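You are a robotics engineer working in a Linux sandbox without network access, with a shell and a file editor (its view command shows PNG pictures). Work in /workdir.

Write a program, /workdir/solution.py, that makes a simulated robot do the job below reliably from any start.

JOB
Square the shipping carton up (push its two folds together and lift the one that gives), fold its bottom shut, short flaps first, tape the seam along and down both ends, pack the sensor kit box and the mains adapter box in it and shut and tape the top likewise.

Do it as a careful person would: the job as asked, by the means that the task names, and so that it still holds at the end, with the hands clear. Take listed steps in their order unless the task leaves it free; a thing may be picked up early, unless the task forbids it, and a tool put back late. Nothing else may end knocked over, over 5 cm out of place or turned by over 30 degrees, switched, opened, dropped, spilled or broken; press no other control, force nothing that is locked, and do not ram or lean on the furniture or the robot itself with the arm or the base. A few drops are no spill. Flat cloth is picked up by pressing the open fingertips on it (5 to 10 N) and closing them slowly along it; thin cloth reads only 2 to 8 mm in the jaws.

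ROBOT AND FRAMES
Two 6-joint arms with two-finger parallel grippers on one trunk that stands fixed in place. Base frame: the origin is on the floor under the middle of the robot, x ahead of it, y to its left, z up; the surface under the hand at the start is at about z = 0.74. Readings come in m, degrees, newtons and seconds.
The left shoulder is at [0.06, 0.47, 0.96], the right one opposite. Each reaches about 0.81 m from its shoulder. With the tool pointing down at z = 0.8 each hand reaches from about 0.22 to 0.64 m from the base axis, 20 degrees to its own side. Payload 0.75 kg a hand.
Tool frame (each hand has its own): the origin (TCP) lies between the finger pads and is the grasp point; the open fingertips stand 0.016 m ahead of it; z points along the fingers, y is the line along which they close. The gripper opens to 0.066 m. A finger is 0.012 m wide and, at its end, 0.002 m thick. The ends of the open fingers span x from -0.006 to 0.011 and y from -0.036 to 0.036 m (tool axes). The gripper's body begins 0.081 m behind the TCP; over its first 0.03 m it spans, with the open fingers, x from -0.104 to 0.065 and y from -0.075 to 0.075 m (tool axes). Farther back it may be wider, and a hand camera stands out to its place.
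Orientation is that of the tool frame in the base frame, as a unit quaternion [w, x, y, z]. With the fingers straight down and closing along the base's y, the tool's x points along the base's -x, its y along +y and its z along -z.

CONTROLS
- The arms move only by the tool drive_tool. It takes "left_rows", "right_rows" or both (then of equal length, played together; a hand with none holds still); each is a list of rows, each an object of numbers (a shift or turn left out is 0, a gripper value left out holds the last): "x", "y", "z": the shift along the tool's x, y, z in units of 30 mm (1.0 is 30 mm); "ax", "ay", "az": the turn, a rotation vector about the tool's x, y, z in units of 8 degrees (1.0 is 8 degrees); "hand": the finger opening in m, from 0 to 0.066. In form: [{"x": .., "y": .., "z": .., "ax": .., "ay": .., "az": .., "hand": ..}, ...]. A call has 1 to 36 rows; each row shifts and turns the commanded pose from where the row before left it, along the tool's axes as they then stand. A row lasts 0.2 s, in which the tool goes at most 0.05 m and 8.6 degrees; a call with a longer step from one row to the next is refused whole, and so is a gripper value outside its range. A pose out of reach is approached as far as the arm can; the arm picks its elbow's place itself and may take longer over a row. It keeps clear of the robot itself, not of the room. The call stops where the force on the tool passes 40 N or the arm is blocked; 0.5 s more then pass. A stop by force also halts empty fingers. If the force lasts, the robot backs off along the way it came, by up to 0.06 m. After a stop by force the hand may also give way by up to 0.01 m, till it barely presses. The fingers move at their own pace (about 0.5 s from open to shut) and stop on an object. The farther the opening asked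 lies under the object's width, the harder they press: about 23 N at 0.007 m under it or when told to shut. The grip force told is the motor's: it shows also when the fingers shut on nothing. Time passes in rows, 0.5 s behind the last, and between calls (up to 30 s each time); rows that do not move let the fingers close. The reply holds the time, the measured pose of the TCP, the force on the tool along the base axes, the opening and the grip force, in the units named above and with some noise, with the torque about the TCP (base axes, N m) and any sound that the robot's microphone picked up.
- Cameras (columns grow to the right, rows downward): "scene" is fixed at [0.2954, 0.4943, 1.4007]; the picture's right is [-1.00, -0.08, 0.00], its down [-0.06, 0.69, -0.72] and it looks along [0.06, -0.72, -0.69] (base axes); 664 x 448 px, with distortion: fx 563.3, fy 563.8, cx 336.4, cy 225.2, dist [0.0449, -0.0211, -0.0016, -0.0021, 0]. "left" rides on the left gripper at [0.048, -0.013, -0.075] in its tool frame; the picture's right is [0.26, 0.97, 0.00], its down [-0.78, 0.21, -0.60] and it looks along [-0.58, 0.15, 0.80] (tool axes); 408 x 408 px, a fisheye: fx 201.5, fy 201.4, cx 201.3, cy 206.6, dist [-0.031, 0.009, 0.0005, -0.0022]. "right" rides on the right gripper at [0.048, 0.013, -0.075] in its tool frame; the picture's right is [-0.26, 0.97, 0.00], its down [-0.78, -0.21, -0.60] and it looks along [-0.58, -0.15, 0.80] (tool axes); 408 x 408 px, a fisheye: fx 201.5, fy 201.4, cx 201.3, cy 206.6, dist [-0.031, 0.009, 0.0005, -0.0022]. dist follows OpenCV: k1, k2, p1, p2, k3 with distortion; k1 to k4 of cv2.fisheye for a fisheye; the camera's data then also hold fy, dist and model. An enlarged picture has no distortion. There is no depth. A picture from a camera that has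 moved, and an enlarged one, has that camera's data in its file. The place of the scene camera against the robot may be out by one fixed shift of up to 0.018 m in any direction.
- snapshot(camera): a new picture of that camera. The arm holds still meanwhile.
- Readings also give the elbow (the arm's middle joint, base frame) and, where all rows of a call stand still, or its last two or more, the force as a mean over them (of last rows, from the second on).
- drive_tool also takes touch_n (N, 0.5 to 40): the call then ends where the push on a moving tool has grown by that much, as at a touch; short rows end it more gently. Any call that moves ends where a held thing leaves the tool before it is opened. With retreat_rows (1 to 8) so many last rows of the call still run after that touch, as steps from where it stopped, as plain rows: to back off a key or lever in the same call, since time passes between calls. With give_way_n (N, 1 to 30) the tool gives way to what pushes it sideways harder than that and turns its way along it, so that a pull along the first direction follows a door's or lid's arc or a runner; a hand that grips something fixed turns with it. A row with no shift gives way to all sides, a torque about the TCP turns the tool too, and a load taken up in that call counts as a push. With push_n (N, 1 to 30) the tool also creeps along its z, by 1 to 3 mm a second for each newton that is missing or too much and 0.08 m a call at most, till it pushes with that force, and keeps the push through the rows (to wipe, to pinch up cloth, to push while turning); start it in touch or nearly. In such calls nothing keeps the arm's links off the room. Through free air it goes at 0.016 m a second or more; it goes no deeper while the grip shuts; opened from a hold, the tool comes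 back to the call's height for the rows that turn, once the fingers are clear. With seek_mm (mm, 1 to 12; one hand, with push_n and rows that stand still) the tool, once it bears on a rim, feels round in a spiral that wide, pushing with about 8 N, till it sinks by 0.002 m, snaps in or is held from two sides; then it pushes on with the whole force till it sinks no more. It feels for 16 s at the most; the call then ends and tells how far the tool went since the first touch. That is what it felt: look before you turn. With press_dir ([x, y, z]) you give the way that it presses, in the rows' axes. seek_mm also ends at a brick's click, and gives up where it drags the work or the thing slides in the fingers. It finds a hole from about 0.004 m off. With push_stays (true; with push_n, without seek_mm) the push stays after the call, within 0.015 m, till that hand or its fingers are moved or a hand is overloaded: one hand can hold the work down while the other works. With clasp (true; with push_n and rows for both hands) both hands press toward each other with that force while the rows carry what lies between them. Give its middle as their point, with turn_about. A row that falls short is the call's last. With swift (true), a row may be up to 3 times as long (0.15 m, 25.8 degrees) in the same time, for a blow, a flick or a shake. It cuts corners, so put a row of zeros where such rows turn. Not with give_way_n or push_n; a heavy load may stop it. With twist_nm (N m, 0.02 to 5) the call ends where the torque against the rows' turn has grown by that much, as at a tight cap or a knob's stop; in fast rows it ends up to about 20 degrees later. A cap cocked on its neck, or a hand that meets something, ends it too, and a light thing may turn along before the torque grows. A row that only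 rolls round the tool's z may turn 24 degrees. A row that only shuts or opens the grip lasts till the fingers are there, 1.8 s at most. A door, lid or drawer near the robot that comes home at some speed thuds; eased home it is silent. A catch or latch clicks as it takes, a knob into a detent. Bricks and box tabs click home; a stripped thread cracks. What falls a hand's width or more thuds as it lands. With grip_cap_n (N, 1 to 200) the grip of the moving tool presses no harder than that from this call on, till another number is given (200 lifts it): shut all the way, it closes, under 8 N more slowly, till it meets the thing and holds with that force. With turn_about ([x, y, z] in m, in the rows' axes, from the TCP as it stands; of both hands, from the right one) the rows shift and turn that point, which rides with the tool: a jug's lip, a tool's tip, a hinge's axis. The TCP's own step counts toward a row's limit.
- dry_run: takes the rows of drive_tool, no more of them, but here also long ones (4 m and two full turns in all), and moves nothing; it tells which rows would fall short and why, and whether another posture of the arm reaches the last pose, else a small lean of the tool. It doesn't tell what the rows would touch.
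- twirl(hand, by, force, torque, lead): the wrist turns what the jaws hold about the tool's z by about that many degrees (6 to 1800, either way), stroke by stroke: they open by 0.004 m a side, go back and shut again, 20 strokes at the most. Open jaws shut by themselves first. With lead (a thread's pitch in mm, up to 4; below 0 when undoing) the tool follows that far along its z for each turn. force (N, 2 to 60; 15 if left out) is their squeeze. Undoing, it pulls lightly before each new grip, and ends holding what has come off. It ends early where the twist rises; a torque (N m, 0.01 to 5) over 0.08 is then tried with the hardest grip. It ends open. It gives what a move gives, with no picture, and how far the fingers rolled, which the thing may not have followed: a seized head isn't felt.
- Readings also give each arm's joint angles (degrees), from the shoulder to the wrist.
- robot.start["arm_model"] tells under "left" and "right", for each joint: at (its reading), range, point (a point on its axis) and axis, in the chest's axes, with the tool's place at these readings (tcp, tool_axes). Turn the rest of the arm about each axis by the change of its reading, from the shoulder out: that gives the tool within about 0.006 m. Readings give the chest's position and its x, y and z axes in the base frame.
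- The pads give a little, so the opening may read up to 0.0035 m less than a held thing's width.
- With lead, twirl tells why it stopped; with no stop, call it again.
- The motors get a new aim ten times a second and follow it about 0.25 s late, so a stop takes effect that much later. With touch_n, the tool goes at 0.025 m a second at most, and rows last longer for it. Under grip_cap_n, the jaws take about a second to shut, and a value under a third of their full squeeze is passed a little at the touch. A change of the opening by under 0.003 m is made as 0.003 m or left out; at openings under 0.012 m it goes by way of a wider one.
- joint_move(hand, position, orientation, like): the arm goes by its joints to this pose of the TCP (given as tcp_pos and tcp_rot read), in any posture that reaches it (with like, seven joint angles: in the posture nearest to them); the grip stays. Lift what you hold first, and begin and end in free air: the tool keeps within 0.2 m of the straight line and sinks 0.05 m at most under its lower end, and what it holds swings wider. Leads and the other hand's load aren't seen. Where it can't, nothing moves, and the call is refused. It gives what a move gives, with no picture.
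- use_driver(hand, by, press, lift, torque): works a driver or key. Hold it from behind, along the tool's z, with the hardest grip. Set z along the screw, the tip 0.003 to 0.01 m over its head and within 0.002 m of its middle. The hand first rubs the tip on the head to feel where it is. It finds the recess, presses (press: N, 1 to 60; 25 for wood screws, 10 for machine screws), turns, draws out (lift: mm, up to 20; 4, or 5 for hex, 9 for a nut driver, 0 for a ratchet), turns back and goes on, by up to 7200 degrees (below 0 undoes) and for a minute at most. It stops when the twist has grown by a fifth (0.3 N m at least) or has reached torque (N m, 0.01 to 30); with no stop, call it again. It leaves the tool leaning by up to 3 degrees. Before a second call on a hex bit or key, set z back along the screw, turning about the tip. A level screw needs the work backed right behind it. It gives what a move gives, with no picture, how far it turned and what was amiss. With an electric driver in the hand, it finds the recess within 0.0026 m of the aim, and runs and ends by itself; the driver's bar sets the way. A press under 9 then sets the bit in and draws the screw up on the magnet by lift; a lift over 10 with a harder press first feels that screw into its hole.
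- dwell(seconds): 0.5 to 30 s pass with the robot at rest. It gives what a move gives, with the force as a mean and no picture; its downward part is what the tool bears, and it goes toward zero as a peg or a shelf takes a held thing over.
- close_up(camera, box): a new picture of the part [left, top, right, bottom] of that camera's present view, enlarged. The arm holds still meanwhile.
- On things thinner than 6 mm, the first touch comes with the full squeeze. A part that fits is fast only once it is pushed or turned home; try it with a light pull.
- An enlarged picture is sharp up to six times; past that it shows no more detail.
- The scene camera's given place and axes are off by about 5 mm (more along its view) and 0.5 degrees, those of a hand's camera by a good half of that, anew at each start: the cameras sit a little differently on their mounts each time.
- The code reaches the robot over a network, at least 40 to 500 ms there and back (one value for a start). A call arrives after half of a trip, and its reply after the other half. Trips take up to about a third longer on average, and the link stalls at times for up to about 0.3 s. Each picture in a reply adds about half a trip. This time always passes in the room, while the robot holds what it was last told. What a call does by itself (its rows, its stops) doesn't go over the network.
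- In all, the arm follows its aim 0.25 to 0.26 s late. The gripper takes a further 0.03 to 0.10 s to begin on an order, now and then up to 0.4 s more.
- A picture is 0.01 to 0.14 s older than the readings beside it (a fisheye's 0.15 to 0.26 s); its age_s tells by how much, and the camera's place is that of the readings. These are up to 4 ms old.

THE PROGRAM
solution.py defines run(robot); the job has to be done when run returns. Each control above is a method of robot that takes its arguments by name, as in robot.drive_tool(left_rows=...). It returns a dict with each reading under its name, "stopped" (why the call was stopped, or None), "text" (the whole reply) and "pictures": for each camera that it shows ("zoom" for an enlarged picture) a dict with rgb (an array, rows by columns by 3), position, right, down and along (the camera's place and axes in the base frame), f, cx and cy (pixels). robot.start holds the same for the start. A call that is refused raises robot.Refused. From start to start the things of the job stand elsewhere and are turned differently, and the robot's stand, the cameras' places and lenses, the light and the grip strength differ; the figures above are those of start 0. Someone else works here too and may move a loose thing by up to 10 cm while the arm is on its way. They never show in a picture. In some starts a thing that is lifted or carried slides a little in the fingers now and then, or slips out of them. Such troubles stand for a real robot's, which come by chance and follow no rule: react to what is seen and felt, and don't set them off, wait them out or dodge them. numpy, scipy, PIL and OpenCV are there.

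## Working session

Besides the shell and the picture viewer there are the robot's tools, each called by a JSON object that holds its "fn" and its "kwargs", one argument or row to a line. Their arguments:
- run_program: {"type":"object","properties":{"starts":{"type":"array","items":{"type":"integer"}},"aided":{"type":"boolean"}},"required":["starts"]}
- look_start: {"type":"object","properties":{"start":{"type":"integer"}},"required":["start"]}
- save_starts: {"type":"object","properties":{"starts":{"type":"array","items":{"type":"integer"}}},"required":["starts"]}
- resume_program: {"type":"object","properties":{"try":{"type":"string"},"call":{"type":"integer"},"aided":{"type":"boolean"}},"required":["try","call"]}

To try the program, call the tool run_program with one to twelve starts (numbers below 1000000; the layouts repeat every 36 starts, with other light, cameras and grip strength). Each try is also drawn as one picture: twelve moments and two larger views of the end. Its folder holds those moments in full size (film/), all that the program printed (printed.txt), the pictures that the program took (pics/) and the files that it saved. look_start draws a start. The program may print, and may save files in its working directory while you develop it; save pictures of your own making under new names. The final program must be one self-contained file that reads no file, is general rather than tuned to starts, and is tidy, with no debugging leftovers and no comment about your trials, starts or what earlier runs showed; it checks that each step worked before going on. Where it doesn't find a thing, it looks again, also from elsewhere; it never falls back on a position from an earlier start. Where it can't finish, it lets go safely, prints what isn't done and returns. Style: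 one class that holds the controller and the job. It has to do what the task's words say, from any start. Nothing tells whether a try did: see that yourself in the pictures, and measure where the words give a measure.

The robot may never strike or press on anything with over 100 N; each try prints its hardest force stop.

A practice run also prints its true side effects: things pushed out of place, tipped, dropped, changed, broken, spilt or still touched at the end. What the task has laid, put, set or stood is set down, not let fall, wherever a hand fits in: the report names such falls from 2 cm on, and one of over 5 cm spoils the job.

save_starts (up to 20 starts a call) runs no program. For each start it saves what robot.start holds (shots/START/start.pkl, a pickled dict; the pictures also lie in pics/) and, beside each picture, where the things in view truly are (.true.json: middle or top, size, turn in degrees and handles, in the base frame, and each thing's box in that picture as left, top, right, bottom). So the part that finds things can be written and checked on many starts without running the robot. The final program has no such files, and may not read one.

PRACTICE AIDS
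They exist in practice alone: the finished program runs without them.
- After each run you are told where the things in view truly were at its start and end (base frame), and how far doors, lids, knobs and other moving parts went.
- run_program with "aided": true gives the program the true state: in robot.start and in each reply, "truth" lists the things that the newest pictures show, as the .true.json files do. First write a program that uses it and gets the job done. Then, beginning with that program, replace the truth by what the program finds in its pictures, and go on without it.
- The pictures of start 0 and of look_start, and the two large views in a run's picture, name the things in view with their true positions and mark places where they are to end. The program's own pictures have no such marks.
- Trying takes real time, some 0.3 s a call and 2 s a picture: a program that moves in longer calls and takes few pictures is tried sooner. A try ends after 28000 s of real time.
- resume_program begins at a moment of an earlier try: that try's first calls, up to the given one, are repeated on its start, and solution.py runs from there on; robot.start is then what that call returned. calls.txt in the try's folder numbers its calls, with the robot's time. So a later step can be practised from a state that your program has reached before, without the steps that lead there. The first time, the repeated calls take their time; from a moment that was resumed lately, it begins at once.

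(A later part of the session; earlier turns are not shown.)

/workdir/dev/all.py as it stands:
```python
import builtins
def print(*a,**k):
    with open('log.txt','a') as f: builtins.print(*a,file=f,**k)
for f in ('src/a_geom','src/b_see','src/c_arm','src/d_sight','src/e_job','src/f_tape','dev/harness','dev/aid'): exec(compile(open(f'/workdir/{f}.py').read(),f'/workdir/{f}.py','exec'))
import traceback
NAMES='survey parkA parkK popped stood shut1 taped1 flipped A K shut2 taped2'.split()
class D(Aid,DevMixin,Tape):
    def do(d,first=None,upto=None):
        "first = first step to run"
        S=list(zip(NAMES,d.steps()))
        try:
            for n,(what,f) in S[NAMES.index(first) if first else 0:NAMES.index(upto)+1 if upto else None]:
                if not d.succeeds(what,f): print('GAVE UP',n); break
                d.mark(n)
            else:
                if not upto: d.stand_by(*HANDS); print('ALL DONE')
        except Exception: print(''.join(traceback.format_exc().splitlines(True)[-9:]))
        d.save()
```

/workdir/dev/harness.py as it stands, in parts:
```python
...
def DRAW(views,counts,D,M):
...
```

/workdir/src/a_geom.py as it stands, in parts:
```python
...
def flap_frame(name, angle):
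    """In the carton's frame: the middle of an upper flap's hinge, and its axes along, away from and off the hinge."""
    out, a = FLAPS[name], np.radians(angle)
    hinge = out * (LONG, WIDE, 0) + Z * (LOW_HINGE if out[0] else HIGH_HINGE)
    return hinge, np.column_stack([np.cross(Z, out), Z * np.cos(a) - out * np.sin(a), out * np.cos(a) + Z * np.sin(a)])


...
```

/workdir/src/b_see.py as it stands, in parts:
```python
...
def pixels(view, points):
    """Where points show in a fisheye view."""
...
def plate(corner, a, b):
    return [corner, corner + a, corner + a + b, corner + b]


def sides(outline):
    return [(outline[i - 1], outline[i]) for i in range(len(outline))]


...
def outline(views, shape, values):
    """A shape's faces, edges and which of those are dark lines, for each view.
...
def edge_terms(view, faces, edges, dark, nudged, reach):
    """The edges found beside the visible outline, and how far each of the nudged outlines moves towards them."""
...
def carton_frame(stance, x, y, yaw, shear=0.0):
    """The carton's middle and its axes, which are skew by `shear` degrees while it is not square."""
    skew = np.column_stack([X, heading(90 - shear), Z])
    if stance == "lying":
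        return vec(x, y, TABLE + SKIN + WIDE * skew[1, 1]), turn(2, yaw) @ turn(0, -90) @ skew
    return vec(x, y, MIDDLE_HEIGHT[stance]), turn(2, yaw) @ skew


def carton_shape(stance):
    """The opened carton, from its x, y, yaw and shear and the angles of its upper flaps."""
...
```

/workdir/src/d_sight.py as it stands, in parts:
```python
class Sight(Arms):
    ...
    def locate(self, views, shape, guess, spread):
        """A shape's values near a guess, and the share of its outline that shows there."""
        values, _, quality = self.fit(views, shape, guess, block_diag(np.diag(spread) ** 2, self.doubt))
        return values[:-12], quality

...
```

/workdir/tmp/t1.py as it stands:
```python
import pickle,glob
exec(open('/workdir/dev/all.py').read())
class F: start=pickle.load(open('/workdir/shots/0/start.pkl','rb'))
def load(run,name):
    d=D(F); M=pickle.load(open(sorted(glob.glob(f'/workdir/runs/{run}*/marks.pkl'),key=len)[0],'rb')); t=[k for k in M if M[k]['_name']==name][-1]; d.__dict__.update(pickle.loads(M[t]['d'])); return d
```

```bash
cd /workdir && cat dev/offline.py dev/fake.py dev/layouts.py | head -70; cat tmp/ends.py; ls shots | tr '\n' ' '; python -W ignore - <<'E'
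import pickle,glob
for f in sorted(glob.glob('/workdir/runs/09[0-9]*/views.pkl')):
    V=pickle.load(open(f,'rb')); print(f.split('/')[-2],len(V),sum('carton' in v for v in V))
E
```

```text
# dry check of solution.py with a perfectly tracking stand-in: offline.py RUN MARK  |  offline.py start N
import sys,glob,pickle,os,numpy as np
from scipy.spatial.transform import Rotation
os.makedirs('/tmp/off',exist_ok=True); os.chdir('/tmp/off')
G={'__name__':'sol'}; exec(open('/workdir/solution.py').read(),G)
Arms=G.get('Arms') or G['Packer']; HANDS=G['HANDS']
S0=pickle.load(open('/workdir/shots/0/start.pkl','rb'))
class Fake:
    Refused=RuntimeError
    def __init__(s):
        s.start=S0; s.a=Arms.__new__(Arms); s.a.offset={h:np.zeros(6) for h in HANDS}; s.a.shoulder={h:np.array([0.06,0.47*G['SIDE'][h],0.96]) for h in HANDS}
        if sys.argv[1]=='start':
            sys.path.insert(0,'/workdir/dev'); import layouts
            st=pickle.load(open(f'/workdir/shots/{sys.argv[2]}/start.pkl','rb')); s.t=0; s.truth=list(layouts.things(int(sys.argv[2])).values())
            s.q={h:np.array(st[h+'_joint angles'])[[0,1,3,4,5,6]] for h in HANDS}; s.cmd={h:s.a.forward(h,s.q[h]) for h in HANDS}; s.w={h:0.066 for h in HANDS}
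        else:
            M=pickle.load(open(glob.glob(f'/workdir/runs/{sys.argv[1]}*/marks.pkl')[0],'rb')); s.t=[k for k in M if M[k]['_name']==sys.argv[2]][-1]
            d=pickle.loads(M[s.t]['d']); s.q={h:d['target'][h]-d['offset'][h] for h in HANDS}; s.cmd=dict(d['command']); s.truth=list(d['_truth'].values()); s.w=d.get('_w',{h:0.0 for h in HANDS})
        s.start=s.reply()
    def reply(s):
        r={'time_s':s.t,'stopped':None,'text':'','truth':s.truth,'pictures':{**S0['pictures'],'zoom':S0['pictures']['scene']}}
        for h in HANDS:
            p,R=s.cmd[h]; x,y,z,w=Rotation.from_matrix(R).as_quat()
            r.update({h+'_tcp_pos':list(p),h+'_tcp_rot':[w,x,y,z],h+'_force':[0,0,0],h+'_wrist_torque':[0,0,0],h+'_grip_width':s.w[h],h+'_gripper_force':0,h+'_joint angles':list(np.insert(s.q[h],2,0))})
        return r
    def drive_tool(s,**k):
        for h in HANDS:
            for row in k.get(h+'_rows',[]):
                p,R=s.cmd[h]; g=lambda *n:np.array([row.get(i,0) for i in n])
                assert np.linalg.norm(g('x','y','z'))*0.03<=0.05 and np.linalg.norm(g('ax','ay','az'))*8<=8.6
                s.cmd[h]=p+R@g('x','y','z')*0.03,R@Rotation.from_rotvec(np.radians(g('ax','ay','az')*8)).as_matrix(); s.w[h]=row.get('hand',s.w[h])
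                o=[q for b in(1,-1) if (q:=s.a.inverse(h,s.cmd[h],b)) is not None]
                if o: s.q[h]=min(o,key=lambda q:np.abs(q-s.q[h]).sum())
        s.t+=0.5+0.2*max(len(k.get(h+'_rows',[])) for h in HANDS); return s.reply()
    def __getattr__(s,n): return lambda **k:s.reply()
G['OFFLINE']=True
if 'D' in G and len(sys.argv)>3:
    D=G['D']; F=Fake(); d=D(F); d.dev_init(sys.argv[1])
    d.recheck=lambda n,v:0; d.find=lambda n,v=():None; d.see_gun_in_hand=lambda:None; d.locate=lambda v,s,g,sp:(np.array(g,float),1); d.mark=lambda n:print('mark',n,round(F.t))
    d.look=lambda h:None; d.seen=lambda *a:None; d.note=lambda t:None; d.save=lambda:None
    def grip(**k):
        for h,w in k.items():
            near=min((n for n in d.things if n!=G['PACK']),key=lambda n:np.linalg.norm(d.things[n][0]-d.tips(h)))
            F.w[h]=w if w>0.04 else 0.0215 if near==G['GUN'] else G['BOXES'][near][1]
        d.state=F.reply()
    d.grip=grip; d.do(sys.argv[2],sys.argv[3]); sys.exit()
G['run'](Fake())
# offline stand-in: perfect tracking, for checking reach of experiment scripts
import pickle,numpy as np
import json,glob,numpy as np,cv2,sys
sys.path.insert(0,'/workdir/dev')
def things(s):
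    T={}
    for f in sorted(glob.glob(f'/workdir/shots/{s}/pics/*.true.json')):
        d=json.load(open(f)); d=d if isinstance(d,list) else d.get('things',d)
        for t in d: T.setdefault(t['name'],t)
    return T
if __name__=='__main__':
    names={}
    for s in range(36):
        T=things(s)
        for k in T: names.setdefault(k,[]).append(s)
    for k,v in names.items():
        if 'carton' in k and 'leaflet' not in k: continue
        t=things(v[0])[k]; print(k,len(v),{a:b for a,b in t.items() if a in('centre','size','yaw','foot_top_z','top_z','tilt')})
import sys
exec(open('/workdir/tmp/t1.py').read())
run=sys.argv[1]; ns=list(map(int,sys.argv[2:]))
V=pickle.load(open(glob.glob(f'/workdir/runs/{run}/views.pkl')[0],'rb'))
out=[]
for v in V:
    if any(n-4<=v['n']<=n for n in ns):
        im=v['colour'][:,:,::-1]
        T=v['truth']; c=(vec(*T['shipping carton left wall']['centre'])+T['shipping carton right wall']['centre'])/2
        u=pixels(v,c[None]+Z*0.02)[0].astype(int); u=np.clip(u,90,318)
        im=cv2.resize(np.ascontiguousarray(im[u[1]-90:u[1]+90,u[0]-90:u[0]+90]),(400,400),interpolation=cv2.INTER_CUBIC)
        im=np.clip(im*1.5,0,255).astype('u1')
        cv2.putText(im,f"{v['n']} {v['hand']}",(5,20),0,0.6,(0,255,0),2); out.append(im)
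while len(out)%4: out.append(out[0]*0)
cv2.imwrite('/workdir/tmp/m.png',np.vstack([np.hstack(out[i:i+4]) for i in range(0,len(out),4)]))
0 1 10 11 12 13 14 15 16 17 18 19 2 20 21 22 23 24 25 26 27 28 29 3 30 31 32 33 34 35 4 5 6 7 8 9 090_start9 48 19
091_start9 4 2
092_start9 0 0
093_start9 0 0
094_start0 48 17
094_start1 75 24
094_start12 72 11
094_start17 30 0
094_start24 11 0
094_start3 70 13
094_start30 80 23
094_start7 49 17
098_start1 2 0
```

```bash
cd /workdir && cat > tmp/cases.py <<'E'
exec(open('/workdir/tmp/t1.py').read())
del DRAW
def cases(pat):
    out=[]
    for f in sorted(glob.glob(f'/workdir/runs/{pat}/views.pkl')):
        V=pickle.load(open(f,'rb')); run=f.split('/')[-2]
        M=pickle.load(open(f.replace('views','marks'),'rb')); doubt=pickle.loads(M[max(M)]['d'])['doubt']
        for i,v in enumerate(V):
            if 'carton' in v:
                vs=[dict(u,colour=u['colour'].astype('f4')+12) for u in V[i-1:i+1]]
                out.append((run,v['n'],vs,*v['carton'],doubt))
    return out
I=lambda v:' '.join(f'{x:.0f}' for x in v)
K=vec(1000,1000,1,1,1,1,1,1)
E
cat > tmp/fs1.py <<'E'
exec(open('/workdir/tmp/cases.py').read())
import time
d=D(F)
CS=cases('09[04]*')
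_align=align
def align(views,shape,prior,scatter,reaches=(20,8,4)):
    global COUNT
    r=_align(views,shape,prior,scatter,reaches)
    COUNT=sum(len(edge_terms(v,*l,l[1][None],4)[1]) for v,l in zip(views,outline(views,shape,r[0])))
    return r
tot=[]
for run,n,vs,st,g,t,doubt in CS[int(sys.argv[1])::2]:
    d.doubt=doubt; t0=time.time()
    if np.linalg.norm((g-t)[:2])>0.03 or abs(g[2]-t[2])>12: g=np.r_[t[:4]+(0.008,-0.008,4,0),g[4:]]
    v,q=d.locate(vs,carton_shape(st),g,np.r_[0.01,0.01,4,6,[8]*4]); m=COUNT*(q-0.35); v0,q0,c0=v.copy(),q,COUNT; log=[]
    if st!='lying':
      for k in (6,7,4,5):
        base=v.copy()
        for a in (-30,0,25,50,70,90,112):
            if abs(a-base[k])>10:
                h=base.copy(); h[k]=a
                u,p=d.locate(vs,carton_shape(st),h,np.r_[0.004,0.004,2,2,[7]*4]); mm=COUNT*(p-0.35)
                if mm>m+2: log.append((k-4,a,round(mm-m))); v,q,m=u,p,mm
    e0,e1=(v0-t)*K,(v-t)*K
    for e in (e0,e1):
        if min(t[6:])>35: e[4:6]*=t[4:6]<80
    tot.append((abs(e0[4:]).max(),abs(e1[4:]).max()))
    if abs(e0[4:]).max()>12 or abs(e1[4:]).max()>12: print(run[4:],n,st[:3],'true',I(t[4:]),'|',I(e0),f'{q0:.2f}',c0,'|',I(e1),f'{q:.2f}',log,f'{time.time()-t0:.1f}s')
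tot=np.array(tot); print(len(tot),(tot>12).sum(0),(tot>20).sum(0))
E
(python -W ignore tmp/fs1.py 0 > tmp/o0 & python -W ignore tmp/fs1.py 1 > tmp/o1; wait); cat tmp/o0 tmp/o1 | cut -c1-170
```

```text
Traceback (most recent call last):
  File "/workdir/tmp/fs1.py", line 4, in <module>
    CS=cases('09[04]*')
  File "<string>", line 7, in cases
FileNotFoundError: [Errno 2] No such file or directory: '/workdir/runs/094_start17/marks.pkl'
Traceback (most recent call last):
  File "/workdir/tmp/fs1.py", line 4, in <module>
    CS=cases('09[04]*')
  File "<string>", line 7, in cases
FileNotFoundError: [Errno 2] No such file or directory: '/workdir/runs/094_start17/marks.pkl'
```

```bash
cd /workdir && sed -i "s|        M=pickle.load(open(f.replace|        if not any('carton' in v for v in V): continue\n        M=pickle.load(open(f.replace|" tmp/cases.py && export OMP_NUM_THREADS=1 && (python -W ignore tmp/fs1.py 0 > tmp/o0 & python -W ignore tmp/fs1.py 1 > tmp/o1; wait); cat tmp/o0 tmp/o1 | cut -c1-170
```

```text
(no output)
```

```bash
cd /workdir && cat log.txt | cut -c1-170; rm log.txt; sed -i 's/^del DRAW/del DRAW; print=builtins.print/' tmp/cases.py; echo "print=builtins.print" >> tmp/t1.py
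```

```text
start9 314 inv true 93 93 90 90 | -4 -3 -1 -1 -0 -0 6 7 0.51 143 | -6 -2 -0 -1 0 -0 -95 14 0.57 [(2, -30, 4), (2, 0, 7), (1, -30, 4)] 2.6s
start9 332 inv true 93 93 90 90 | -3 -0 -1 0 -0 -0 -2 -22 0.56 149 | -5 -1 0 -0 -0 -0 -94 -21 0.58 [(2, 0, 7)] 4.1s
start9 350 inv true 93 93 90 90 | -4 1 -0 0 -0 -0 1 -23 0.51 160 | -5 -1 -0 -1 -0 -0 -95 -47 0.56 [(2, 0, 6), (3, 50, 2), (1, -30, 5)] 2.6s
start9 573 upr true 93 90 90 90 | -4 -1 1 0 -0 0 -1 -3 0.53 136 | -3 -0 1 0 -0 0 -64 -2 0.62 [(2, -30, 3), (2, 0, 3), (2, 25, 4), (0, -30, 4)] 2.4s
start9 636 upr true 93 90 90 90 | -3 0 0 -0 -0 0 -2 -4 0.58 131 | -2 0 0 -0 -0 0 -65 -2 0.62 [(2, 25, 4), (0, -30, 3)] 2.6s
start9 577 upr true 93 90 90 90 | -4 -0 1 0 -0 0 -0 -5 0.57 136 | -3 -0 1 0 -0 0 -64 -3 0.62 [(2, 25, 5), (0, -30, 4)] 2.6s
start0 145 inv true 106 107 -1 -1 | -3 2 -1 -0 -1 -2 4 -3 0.67 157 | -3 3 -1 -0 -133 -0 1 -0 0.67 [(0, -30, 5)] 2.8s
start0 163 inv true 96 96 1 31 | 2 -0 0 1 7 1 62 10 0.50 132 | -3 1 -1 1 6 -119 5 -2 0.61 [(2, -30, 3), (2, 0, 10), (1, -30, 3)] 2.5s
start0 167 inv true 96 96 1 31 | -1 1 -1 1 -1 22 5 -25 0.60 164 | -1 1 -1 1 -1 -94 5 -2 0.71 [(3, 25, 15), (1, 0, 5)] 2.6s
start0 181 inv true 92 93 1 31 | -2 3 -0 0 -2 21 4 -22 0.65 166 | -1 2 -0 0 -3 20 1 -3 0.71 [(3, 25, 12)] 2.5s
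start0 199 inv true 92 93 2 31 | 3 2 0 -0 -5 22 49 26 0.52 157 | -3 4 -1 -0 -3 -122 4 -5 0.60 [(2, 0, 5), (3, 25, 3), (1, -30, 5)] 2.4s
start0 203 inv true 92 93 2 31 | -1 1 -0 1 -1 14 3 -2 0.68 165 | -2 1 -1 0 -119 -89 5 -2 0.69 [(0, -30, 3), (1, 0, 4)] 2.6s
start0 218 inv true 92 93 2 31 | -0 3 -1 0 -3 19 -1 -3 0.68 167 | -0 3 -1 0 -2 -88 -0 -3 0.69 [(1, 0, 3)] 3.5s
start0 237 inv true 92 92 3 36 | 4 -3 -0 -1 -0 10 39 13 0.52 156 | 3 3 -1 -2 -117 -124 1 -64 0.62 [(2, 0, 8), (3, -30, 2), (0, -30, 4), (1, -30, 4)] 2.5s
start0 241 inv true 92 92 3 36 | 1 2 -1 -0 -2 -2 3 -2 0.68 168 | -1 2 -1 0 -118 -88 4 -2 0.69 [(0, -30, 3), (1, 0, 4)] 3.6s
start0 272 inv true 91 92 3 31 | 2 2 0 -1 -2 -3 41 27 0.51 151 | 2 1 0 -1 -118 -5 1 -2 0.59 [(2, -30, 3), (2, 0, 4), (3, 25, 3), (0, -30, 3)] 2.6s
start0 308 inv true 91 92 3 32 | -0 -4 1 -1 -5 -3 42 -0 0.52 140 | 0 -4 1 -1 -3 -3 0 -0 0.56 [(2, 0, 4)] 2.3s
start0 312 inv true 91 92 3 32 | 0 1 -1 -0 -1 -3 5 -2 0.66 162 | 0 1 -1 -1 -117 -123 4 -2 0.67 [(0, -30, 4), (1, -30, 4)] 2.9s
start1 271 inv true 91 92 90 90 | 7 -5 -0 -0 0 0 -7 -20 0.61 142 | 6 -4 0 1 0 0 -118 -19 0.61 [(2, -30, 6)] 2.6s
start1 255 inv true 91 92 90 90 | 8 -7 1 -1 0 0 2 -7 0.53 148 | 8 -6 1 -0 -0 0 -93 -16 0.61 [(2, -30, 9), (2, 0, 5), (0, -30, 3)] 3.8s
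start1 285 inv true 91 92 90 90 | 6 -4 0 -0 0 0 15 -18 0.65 158 | 8 -3 0 -0 0 0 -116 -17 0.64 [(2, -30, 6)] 4.3s
start1 520 upr true 93 90 90 90 | -2 -3 2 -1 -0 0 1 3 0.56 144 | -0 -3 2 -1 -0 0 -92 5 0.56 [(2, 0, 2)] 3.9s
start1 609 upr true 93 90 90 90 | 3 -3 1 1 -0 -0 2 -2 0.53 153 | 5 -3 1 0 -0 -0 -63 -3 0.62 [(2, 0, 3), (2, 25, 4), (0, -30, 5), (1, -30, 4)] 2.3s
start1 700 upr true 93 90 90 90 | 3 -3 1 1 -0 0 2 -2 0.56 130 | 5 -3 1 0 -0 0 -61 -3 0.63 [(2, 0, 4), (2, 25, 2), (0, -30, 6)] 2.4s
start12 169 inv true 107 107 -1 -1 | -3 -3 -0 0 -1 -2 3 -3 0.67 159 | -3 -3 -0 0 -133 -1 3 -3 0.67 [(0, -30, 3)] 2.5s
start1 789 upr true 93 90 90 90 | 5 -3 1 0 -0 -0 0 -4 0.59 128 | 5 -1 1 0 -0 -0 -63 -2 0.62 [(2, 25, 2), (0, -30, 6), (1, -30, 2)] 2.6s
start3 159 inv true 94 95 24 48 | 4 -8 1 -2 16 19 23 -1 0.62 156 | 5 -5 -0 -0 15 -96 2 -1 0.70 [(2, 25, 9), (1, 0, 3)] 2.7s
start3 264 inv true 94 95 23 19 | 8 2 4 3 20 15 67 72 0.70 27 | 7 0 3 2 -118 15 72 -16 0.69 [(3, 0, 3), (0, -30, 4)] 1.5s
start3 292 inv true 95 94 20 23 | 7 -1 1 2 20 16 79 58 0.63 51 | 7 -1 1 2 20 16 79 58 0.63 [] 1.8s
start3 332 inv true 95 94 20 23 | 7 1 2 3 20 16 82 74 0.65 48 | 7 1 2 3 20 16 82 74 0.65 [] 1.8s
start3 173 inv true 94 95 24 48 | 5 4 1 1 21 18 29 -3 0.59 158 | 6 5 1 1 -3 19 2 -2 0.66 [(2, 25, 6), (0, 90, 6)] 2.7s
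start3 455 inv true 93 93 22 42 | 21 -13 1 4 22 19 72 49 0.32 75 | 22 -13 1 4 22 18 48 50 0.36 [(2, 70, 3)] 2.1s
start3 272 inv true 94 95 23 19 | 8 -2 3 3 20 15 74 66 0.66 30 | 7 -2 2 2 -117 15 77 -16 0.68 [(3, 0, 4), (0, -30, 4)] 1.6s
start3 312 inv true 95 94 20 23 | 7 -1 1 1 20 15 80 59 0.64 48 | 7 -0 0 1 16 19 2 57 0.64 [(2, 25, 3)] 1.9s
start3 439 inv true 95 94 42 22 | 6 -5 2 0 20 17 47 68 0.13 53 | 6 -5 2 0 20 17 47 68 0.13 [] 1.8s
start3 490 inv true 93 93 22 42 | 14 -6 0 2 22 19 76 33 0.45 43 | 14 -6 -0 2 -131 19 24 32 0.50 [(2, 50, 2), (0, -30, 2)] 1.9s
start30 280 inv true 95 95 90 90 | 1 -3 -1 -0 -0 -0 -3 -17 0.61 149 | 0 -4 0 -1 0 0 -113 -17 0.63 [(2, -30, 11)] 2.8s
start30 264 inv true 95 95 90 90 | -1 -1 -0 -0 -0 -0 -3 -3 0.56 142 | 0 -1 0 0 -0 -0 -91 -16 0.59 [(2, 0, 8), (0, -30, 4), (1, -30, 2)] 2.5s
start30 657 upr true 94 90 90 90 | -1 -1 0 0 -0 -0 -2 -19 0.50 165 | -1 -1 0 0 -0 -0 -93 -18 0.59 [(2, 0, 4), (0, -30, 7), (1, -30, 5)] 2.6s
start30 665 upr true 94 90 90 90 | -1 -1 -0 0 -0 0 -2 -19 0.53 151 | -0 -2 0 0 -0 -0 -93 -17 0.58 [(2, 0, 3), (0, -30, 8), (1, -30, 3)] 2.5s
start7 170 inv true 96 96 -1 29 | -5 -2 -0 -5 7 9 57 29 0.51 137 | -3 1 -2 -1 9 -129 5 -2 0.59 [(2, -30, 2), (2, 0, 2), (3, 25, 6), (1, -30, 3)] 2.3s
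start30 653 upr true 94 90 90 90 | -1 -1 -0 0 -0 0 -2 -5 0.49 150 | 0 -1 0 0 -0 -0 -92 -3 0.58 [(2, -30, 5), (2, 0, 3), (0, -30, 6), (1, 70, 2)] 2.5s
start7 189 inv true 92 92 -1 29 | 1 5 0 -0 -3 19 1 -3 0.69 167 | 1 6 0 -0 -3 -122 2 -3 0.69 [(1, -30, 4)] 2.6s
start30 661 upr true 94 90 90 90 | -1 -2 0 0 -0 0 -1 -19 0.54 150 | -0 -2 0 -0 -0 -0 -93 -18 0.59 [(2, 0, 3), (0, -30, 8), (1, -30, 2)] 2.5s
start7 210 inv true 92 92 -1 34 | 3 4 0 0 -2 27 5 -2 0.70 155 | 2 5 0 -0 -119 28 5 -2 0.70 [(0, -30, 4)] 2.5s
start7 243 inv true 92 92 -1 31 | 1 4 0 -2 -3 18 48 26 0.46 149 | 3 5 -1 -1 -116 17 4 -3 0.57 [(2, -30, 4), (2, 0, 7), (3, 25, 4), (0, -30, 3)] 2.4s
start7 174 inv true 96 96 -1 29 | 4 5 -1 1 -1 16 5 -18 0.63 158 | 4 4 -0 1 -1 -127 5 -3 0.68 [(3, 25, 11), (1, -30, 3)] 2.7s
start7 261 inv true 92 92 -1 31 | 1 6 1 0 -3 23 3 -3 0.70 167 | -0 6 0 0 -2 -88 4 -2 0.71 [(1, 0, 5)] 2.6s
start7 206 inv true 92 92 -1 34 | 4 4 -1 -1 0 15 61 11 0.47 129 | 3 4 -1 -0 1 6 5 -4 0.55 [(2, -30, 3), (2, 0, 5), (3, 25, 2)] 2.2s
start7 281 inv true 91 91 -1 37 | 8 4 -1 0 -2 16 4 -2 0.64 167 | 9 4 -1 -0 -1 -122 1 -2 0.66 [(1, -30, 5)] 2.6s
start7 226 inv true 92 92 -1 34 | 0 6 0 0 -3 18 4 -2 0.68 167 | -0 6 0 1 -119 -87 4 -2 0.69 [(0, -30, 2), (1, 0, 3)] 2.6s
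start7 312 inv true 91 91 -1 38 | 2 4 -1 -2 -4 20 54 8 0.49 125 | 2 5 -1 -1 -2 -75 3 8 0.53 [(2, 0, 5), (1, 25, 2)] 2.3s
62 [22 26] [15 26]
start7 247 inv true 92 92 -1 31 | 4 7 -1 -1 -2 21 4 -3 0.59 166 | 1 4 0 0 -85 -90 -24 -2 0.64 [(2, -30, 7), (0, 0, 3), (1, 0, 5)] 3.0s
start7 277 inv true 91 91 -1 37 | 6 7 -1 -1 -5 24 52 10 0.50 122 | 6 7 -1 -1 -4 -43 5 10 0.56 [(2, 0, 7), (1, 50, 3)] 3.7s
start7 296 inv true 91 91 -1 37 | 1 7 0 -0 -3 20 3 -2 0.65 170 | -0 7 -0 -0 -2 -87 3 -2 0.67 [(1, -30, 3), (1, 0, 3)] 4.2s
start7 316 inv true 91 91 -1 38 | 2 5 -0 1 -2 25 5 -2 0.67 159 | 3 5 -0 0 -1 -124 5 -2 0.69 [(1, -30, 7)] 2.6s
62 [19 28] [14 27]
```

```bash
cd /workdir && cat > tmp/fs2.py <<'E'
exec(open('/workdir/tmp/cases.py').read())
import time
d=D(F); B=float(sys.argv[1])
CS=cases('09[04]*')
_align=align
def align(views,shape,prior,scatter,reaches=(20,8,4)):
    global COUNT
    r=_align(views,shape,prior,scatter,reaches)
    COUNT=sum(len(edge_terms(v,*l,l[1][None],4)[1]) for v,l in zip(views,outline(views,shape,r[0])))
    return r
def carton_shape(stance):
    def shape(v):
        centre, C = carton_frame(stance, *v[:4])
        faces, edges = [], []
        for (name, out), angle in zip(FLAPS.items(), v[4:]):
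            if name in HANDS and SHUT: angle=100
            hinge, (along, away, off) = flap_frame(name, angle)[0], flap_frame(name, angle)[1].T
            half = abs(along @ (LONG, WIDE, 0))
            depth = 2 * hinge[2] + (SKIN if stance == "upright" else FLAP)
            wall = plate(hinge + out * SKIN - along * (half + SKIN), 2 * along * (half + SKIN), -Z * depth)
            flap = plate(hinge + off * SKIN / 2 - along * (half - 0.003), 2 * along * (half - 0.003), away * FLAP)
            faces += [wall, flap]
            edges += sides(wall)[2:] + ([] if name in HANDS and SHUT else sides(flap))
        return centre + np.array(faces) @ C.T, list(centre + np.array(edges) @ C.T), []
    return shape
tot=[]
for run,n,vs,st,g,t,doubt in CS:
    if run=='094_start3' and n>200: continue
    d.doubt=doubt; t0=time.time(); SHUT=min(g[6:])>75
    if np.linalg.norm((g-t)[:2])>0.03 or abs(g[2]-t[2])>12: g=np.r_[t[:4]+(0.008,-0.008,4,0),g[4:]]
    v,q=d.locate(vs,carton_shape(st),g,np.r_[0.01,0.01,4,6,[8]*4]); m=COUNT*(q-B); v0,q0,c0=v.copy(),q,COUNT; log=[]
    if st!='lying':
      for k in (6,7,4,5):
        base=v.copy()
        for a in (-30,0,25,50,70) if k>5 else (0,50,100):
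            if abs(a-base[k])>10:
                h=base.copy(); h[k]=a; SHUT=min(h[6:])>75
                u,p=d.locate(vs,carton_shape(st),h,np.r_[0.004,0.004,2,2,[7]*4]); mm=COUNT*(p-B)
                if mm>m+3: log.append((k-4,a,round(mm-m))); v,q,m=u,p,mm
    e0,e1=(v0-t)*K,(v-t)*K
    for e in (e0,e1): e[4:6]*=(t[4:6]<80)|(abs(e[4:6])>28)
    tot.append((abs(e0[4:]).max(),abs(e1[4:]).max()))
    if abs(e1[4:]).max()>15: print(run[4:],n,st[:3],'true',I(t[4:]),'|',I(e0),f'{q0:.2f}',c0,'|',I(e1),f'{q:.2f}',log)
tot=np.array(tot); print(B,len(tot),(tot>15).sum(0),(tot>25).sum(0))
E
export OMP_NUM_THREADS=1 && (python -W ignore tmp/fs2.py 0.5 > tmp/o0 & python -W ignore tmp/fs2.py 0.62 > tmp/o1; wait); cat tmp/o0 tmp/o1 | cut -c1-170
```

```text
start9 297 inv true 93 93 90 90 | -3 -0 0 -1 -0 -0 -5 -2 0.59 121 | -2 -0 0 -1 0 -0 -64 -1 0.62 [(2, 25, 4)]
start9 314 inv true 93 93 90 90 | -6 -2 0 -1 -0 -0 3 8 0.55 108 | -5 -2 0 -2 -0 0 -94 12 0.58 [(2, 0, 7)]
start9 332 inv true 93 93 90 90 | -3 -3 1 -1 -0 -0 5 -10 0.52 128 | -5 -2 0 -1 -0 0 -66 -21 0.60 [(2, 0, 6), (2, 25, 6)]
start9 350 inv true 93 93 90 90 | -4 1 -0 0 -0 -0 1 -23 0.51 160 | -3 1 0 -0 -0 -0 -68 -22 0.57 [(2, 0, 4), (2, 25, 3)]
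start9 573 upr true 93 90 90 90 | -4 -0 1 -0 -0 -0 0 -2 0.55 122 | -3 0 0 0 -0 -0 -64 -3 0.63 [(2, 0, 5), (2, 25, 6)]
start9 577 upr true 93 90 90 90 | -4 0 1 0 -0 0 0 -3 0.56 122 | -3 0 0 0 -0 0 -64 -4 0.63 [(2, 25, 10)]
start9 636 upr true 93 90 90 90 | -4 1 0 -0 -0 0 -1 -1 0.54 120 | -2 0 0 -0 -0 0 -65 -3 0.60 [(2, 0, 3), (2, 25, 5)]
start0 167 inv true 96 96 1 31 | -1 1 -1 1 -0 0 5 -25 0.60 164 | -1 1 -1 1 -0 -94 5 -2 0.71 [(3, 25, 15), (1, 0, 4)]
start0 199 inv true 92 93 2 31 | 3 2 0 -0 -0 0 49 26 0.52 157 | -3 4 -1 -0 -0 -88 5 -5 0.60 [(2, 0, 6), (3, 25, 4), (1, 0, 3)]
start0 203 inv true 92 93 2 31 | -1 1 -0 1 -0 0 3 -2 0.68 165 | -1 1 -1 1 -0 -90 1 -2 0.70 [(1, 0, 5)]
start0 237 inv true 92 92 3 36 | 4 -3 -0 -1 -0 0 39 13 0.52 156 | 3 3 -1 -2 0 -42 1 -64 0.63 [(2, 0, 8), (3, -30, 4), (1, 50, 3)]
start0 312 inv true 91 92 3 32 | 0 1 -1 -0 -0 -0 5 -2 0.66 162 | 1 1 -1 -0 -0 -91 5 -2 0.68 [(1, 0, 3)]
start1 255 inv true 91 92 90 90 | 4 -3 1 -1 0 0 -3 -7 0.54 131 | 7 -5 1 -1 0 0 -93 -16 0.62 [(2, -30, 6), (2, 0, 7)]
start1 271 inv true 91 92 90 90 | 6 -6 -0 -1 0 0 -7 -20 0.60 125 | 6 -4 0 0 0 0 -93 -18 0.64 [(2, 0, 9)]
start1 285 inv true 91 92 90 90 | 7 -6 0 -0 0 0 16 -1 0.62 121 | 7 -7 1 -2 0 0 -117 -16 0.64 [(2, -30, 10)]
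start1 524 upr true 93 90 90 90 | 2 -2 1 -0 -0 0 1 4 0.61 107 | 3 -2 1 1 -0 0 -65 1 0.61 [(2, 25, 3)]
start1 605 upr true 93 90 90 90 | -2 -1 1 -1 -0 0 3 6 0.60 108 | -2 -1 1 -1 -93 0 5 5 0.64 [(0, 0, 6)]
start1 609 upr true 93 90 90 90 | 4 -3 1 0 -0 -0 2 -2 0.59 115 | 5 -3 1 0 -0 -0 -63 -4 0.62 [(2, 25, 5)]
start1 700 upr true 93 90 90 90 | 3 -3 1 0 -0 -0 2 -2 0.60 114 | 5 -3 1 0 -0 -0 -61 -3 0.61 [(2, 25, 4)]
start1 785 upr true 93 90 90 90 | 0 -1 1 -0 -0 -0 2 5 0.57 107 | -1 2 1 2 0 -0 -62 8 0.61 [(2, 25, 4), (0, 100, 4)]
start1 789 upr true 93 90 90 90 | 4 -1 1 0 -0 0 1 -4 0.58 114 | 5 -2 1 0 -0 0 -62 -4 0.62 [(2, 25, 5)]
start30 264 inv true 95 95 90 90 | -1 -2 -0 -1 -0 -0 -4 -2 0.54 124 | 1 -4 -0 -2 -0 -0 -35 1 0.67 [(2, 0, 7), (2, 50, 9)]
start30 280 inv true 95 95 90 90 | -0 -2 -1 0 -0 -0 -2 -17 0.63 130 | 0 -3 0 -1 0 0 -113 -17 0.64 [(2, -30, 8)]
start30 653 upr true 94 90 90 90 | -1 -1 0 0 -0 -0 -1 -4 0.54 119 | 0 -1 0 0 -0 -0 -62 -4 0.56 [(2, 25, 4)]
start30 657 upr true 94 90 90 90 | -2 -1 -0 0 -0 -0 0 -2 0.56 117 | -1 -1 -0 0 -0 0 -63 -3 0.58 [(2, 25, 4)]
start30 661 upr true 94 90 90 90 | -1 -2 0 0 -0 0 -1 -19 0.54 150 | -1 -2 0 0 -0 0 -1 -19 0.54 []
start30 665 upr true 94 90 90 90 | -1 -1 -0 0 -0 0 -2 -19 0.53 151 | -0 -1 0 0 -0 0 -63 -18 0.57 [(2, 25, 5)]
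start7 189 inv true 92 92 -1 29 | 1 5 0 -0 -0 0 1 -3 0.69 167 | 1 6 0 -0 -0 -88 2 -3 0.71 [(1, 0, 5)]
start7 206 inv true 92 92 -1 34 | 4 4 -1 -1 0 0 61 11 0.47 129 | 3 5 -1 -1 0 0 6 36 0.56 [(2, 0, 7), (3, 70, 3)]
start7 210 inv true 92 92 -1 34 | 3 4 0 0 -0 0 5 -2 0.70 155 | 3 5 1 0 -0 -34 4 -2 0.73 [(1, 50, 3)]
start7 247 inv true 92 92 -1 31 | 4 7 -1 -1 -0 0 4 -3 0.59 166 | 4 4 -1 0 -0 0 32 -2 0.61 [(2, 25, 4)]
start7 261 inv true 92 92 -1 31 | 1 6 1 0 -0 0 3 -3 0.70 167 | -0 6 0 0 -0 -88 4 -2 0.71 [(1, 0, 3)]
start7 281 inv true 91 91 -1 37 | 8 4 -1 0 -0 0 4 -2 0.64 167 | 7 5 -1 1 -0 -88 5 -2 0.66 [(1, 0, 3)]
start7 296 inv true 91 91 -1 37 | 1 7 0 -0 -0 0 3 -2 0.65 170 | -0 7 -0 -0 -0 -87 3 -2 0.67 [(1, 0, 5)]
start7 312 inv true 91 91 -1 38 | 2 4 -1 -2 -0 0 54 8 0.49 125 | 2 5 -1 -1 -0 -42 4 8 0.54 [(2, 0, 3), (1, 50, 4)]
start7 316 inv true 91 91 -1 38 | 2 5 -0 1 -0 0 5 -2 0.67 159 | 3 5 -0 1 -0 -93 5 -2 0.69 [(1, 0, 4)]
0.5 116 [21 36] [12 35]
start9 297 inv true 93 93 90 90 | -3 -0 0 -1 -0 -0 -5 -2 0.59 121 | -2 -0 0 -1 0 -0 -64 -1 0.62 [(2, 25, 3)]
start9 314 inv true 93 93 90 90 | -6 -2 0 -1 -0 -0 3 8 0.55 108 | -4 -3 -1 -1 -0 -0 -44 9 0.61 [(2, 50, 6)]
start9 332 inv true 93 93 90 90 | -3 -3 1 -1 -0 -0 5 -10 0.52 128 | -5 -2 0 -1 -0 0 -66 -21 0.60 [(2, 25, 11)]
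start9 350 inv true 93 93 90 90 | -4 1 -0 0 -0 -0 1 -23 0.51 160 | -3 1 0 -0 -0 -0 -68 -22 0.57 [(2, 0, 4), (2, 25, 6)]
start9 573 upr true 93 90 90 90 | -4 -0 1 -0 -0 -0 0 -2 0.55 122 | -3 0 0 0 -0 -0 -64 -3 0.63 [(2, 25, 10)]
start9 577 upr true 93 90 90 90 | -4 0 1 0 -0 0 0 -3 0.56 122 | -3 0 0 0 -0 0 -64 -4 0.63 [(2, 25, 9)]
start9 636 upr true 93 90 90 90 | -4 1 0 -0 -0 0 -1 -1 0.54 120 | -2 0 0 -0 -0 0 -65 -3 0.60 [(2, 25, 7)]
start0 167 inv true 96 96 1 31 | -1 1 -1 1 -0 0 5 -25 0.60 164 | -1 1 -1 1 -0 -94 5 -2 0.71 [(3, 25, 15), (1, 0, 4)]
start0 203 inv true 92 93 2 31 | -1 1 -0 1 -0 0 3 -2 0.68 165 | -1 1 -1 1 -0 -90 1 -2 0.70 [(1, 0, 4)]
start0 237 inv true 92 92 3 36 | 4 -3 -0 -1 -0 0 39 13 0.52 156 | 3 3 -1 -2 0 -42 1 -64 0.63 [(2, 0, 8), (3, -30, 5), (1, 50, 3)]
start0 312 inv true 91 92 3 32 | 0 1 -1 -0 -0 -0 5 -2 0.66 162 | 1 1 -1 -0 -0 -91 5 -2 0.68 [(1, 0, 3)]
start1 255 inv true 91 92 90 90 | 4 -3 1 -1 0 0 -3 -7 0.54 131 | 7 -5 1 -1 0 0 -93 -16 0.62 [(2, 0, 11)]
start1 271 inv true 91 92 90 90 | 6 -6 -0 -1 0 0 -7 -20 0.60 125 | 6 -4 0 0 0 0 -93 -18 0.64 [(2, 0, 6)]
start1 285 inv true 91 92 90 90 | 7 -6 0 -0 0 0 16 -1 0.62 121 | 7 -5 0 -0 0 0 -34 2 0.68 [(2, 0, 5), (2, 50, 3)]
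start1 524 upr true 93 90 90 90 | 2 -2 1 -0 -0 0 1 4 0.61 107 | 2 -2 1 -0 -93 0 1 1 0.69 [(0, 0, 10)]
start1 605 upr true 93 90 90 90 | -2 -1 1 -1 -0 0 3 6 0.60 108 | -2 -1 1 -1 -93 0 5 5 0.64 [(0, 0, 5)]
start1 609 upr true 93 90 90 90 | 4 -3 1 0 -0 -0 2 -2 0.59 115 | 5 -3 1 0 -0 -0 -63 -4 0.62 [(2, 25, 3)]
start1 700 upr true 93 90 90 90 | 3 -3 1 0 -0 -0 2 -2 0.60 114 | 4 -4 1 0 -0 -0 -16 -4 0.65 [(2, 70, 6)]
start1 785 upr true 93 90 90 90 | 0 -1 1 -0 -0 -0 2 5 0.57 107 | 0 -1 1 -0 -93 -0 2 4 0.60 [(0, 0, 3)]
start1 789 upr true 93 90 90 90 | 4 -1 1 0 -0 0 1 -4 0.58 114 | 5 -2 1 0 -0 0 -62 -4 0.62 [(2, 25, 4)]
start30 264 inv true 95 95 90 90 | -1 -2 -0 -1 -0 -0 -4 -2 0.54 124 | 1 -4 -0 -2 -0 -0 -35 1 0.67 [(2, 0, 4), (2, 50, 12)]
start30 280 inv true 95 95 90 90 | -0 -2 -1 0 -0 -0 -2 -17 0.63 130 | 1 -2 -1 0 -0 -0 -88 -17 0.65 [(2, 0, 4)]
start30 661 upr true 94 90 90 90 | -1 -2 0 0 -0 0 -1 -19 0.54 150 | 0 -1 -0 0 0 0 -63 -18 0.58 [(2, 25, 4), (0, 100, 3)]
start30 665 upr true 94 90 90 90 | -1 -1 -0 0 -0 0 -2 -19 0.53 151 | -0 -1 0 0 -0 0 -63 -18 0.57 [(2, 25, 6)]
start7 189 inv true 92 92 -1 29 | 1 5 0 -0 -0 0 1 -3 0.69 167 | 1 6 0 -0 -0 -88 2 -3 0.71 [(1, 0, 4)]
start7 210 inv true 92 92 -1 34 | 3 4 0 0 -0 0 5 -2 0.70 155 | 3 5 1 0 -0 -34 4 -2 0.73 [(1, 50, 4)]
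start7 247 inv true 92 92 -1 31 | 4 7 -1 -1 -0 0 4 -3 0.59 166 | 4 4 -1 0 -0 0 32 -2 0.61 [(2, 25, 5)]
start7 281 inv true 91 91 -1 37 | 8 4 -1 0 -0 0 4 -2 0.64 167 | 9 4 -1 -0 -0 -36 1 -2 0.66 [(1, 50, 3)]
start7 296 inv true 91 91 -1 37 | 1 7 0 -0 -0 0 3 -2 0.65 170 | -0 7 -0 -0 -0 -87 3 -2 0.67 [(1, 0, 5)]
start7 312 inv true 91 91 -1 38 | 2 4 -1 -2 -0 0 54 8 0.49 125 | 2 4 -1 -2 -0 0 54 8 0.49 []
start7 316 inv true 91 91 -1 38 | 2 5 -0 1 -0 0 5 -2 0.67 159 | 3 5 -0 1 -0 -93 5 -2 0.69 [(1, 0, 4)]
0.62 116 [21 31] [12 30]
```

```bash
cd /workdir && cat > tmp/fs3.py <<'E'
exec(open('/workdir/tmp/t1.py').read())
_D=DRAW
exec(open('/workdir/tmp/cases.py').read()); DRAW=_D
d=D(F); ims=[]
for run,n,vs,st,g,t,doubt in cases('094_start30'):
    if n in (264,653):
        d.doubt=doubt
        v,q=d.locate(vs,carton_shape(st),t,np.r_[0.005,0.005,2,1,[2]*4]); print(n,q)
        row=[]
        for im,vw in zip(OUT,vs):
            u=np.clip((pixels(vw,vec(*t[:2],0.83)[None])[0]*2).astype(int),200,616); row.append(np.clip(im[u[1]-200:u[1]+200,u[0]-200:u[0]+200]*1.3,0,255).astype('u1'))
        ims.append(np.hstack(row))
cv2.imwrite('/workdir/tmp/m.png',np.vstack(ims))
E
python -W ignore tmp/fs3.py
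```

```text
264 0.5480679008999974
653 0.5583634215835662
```

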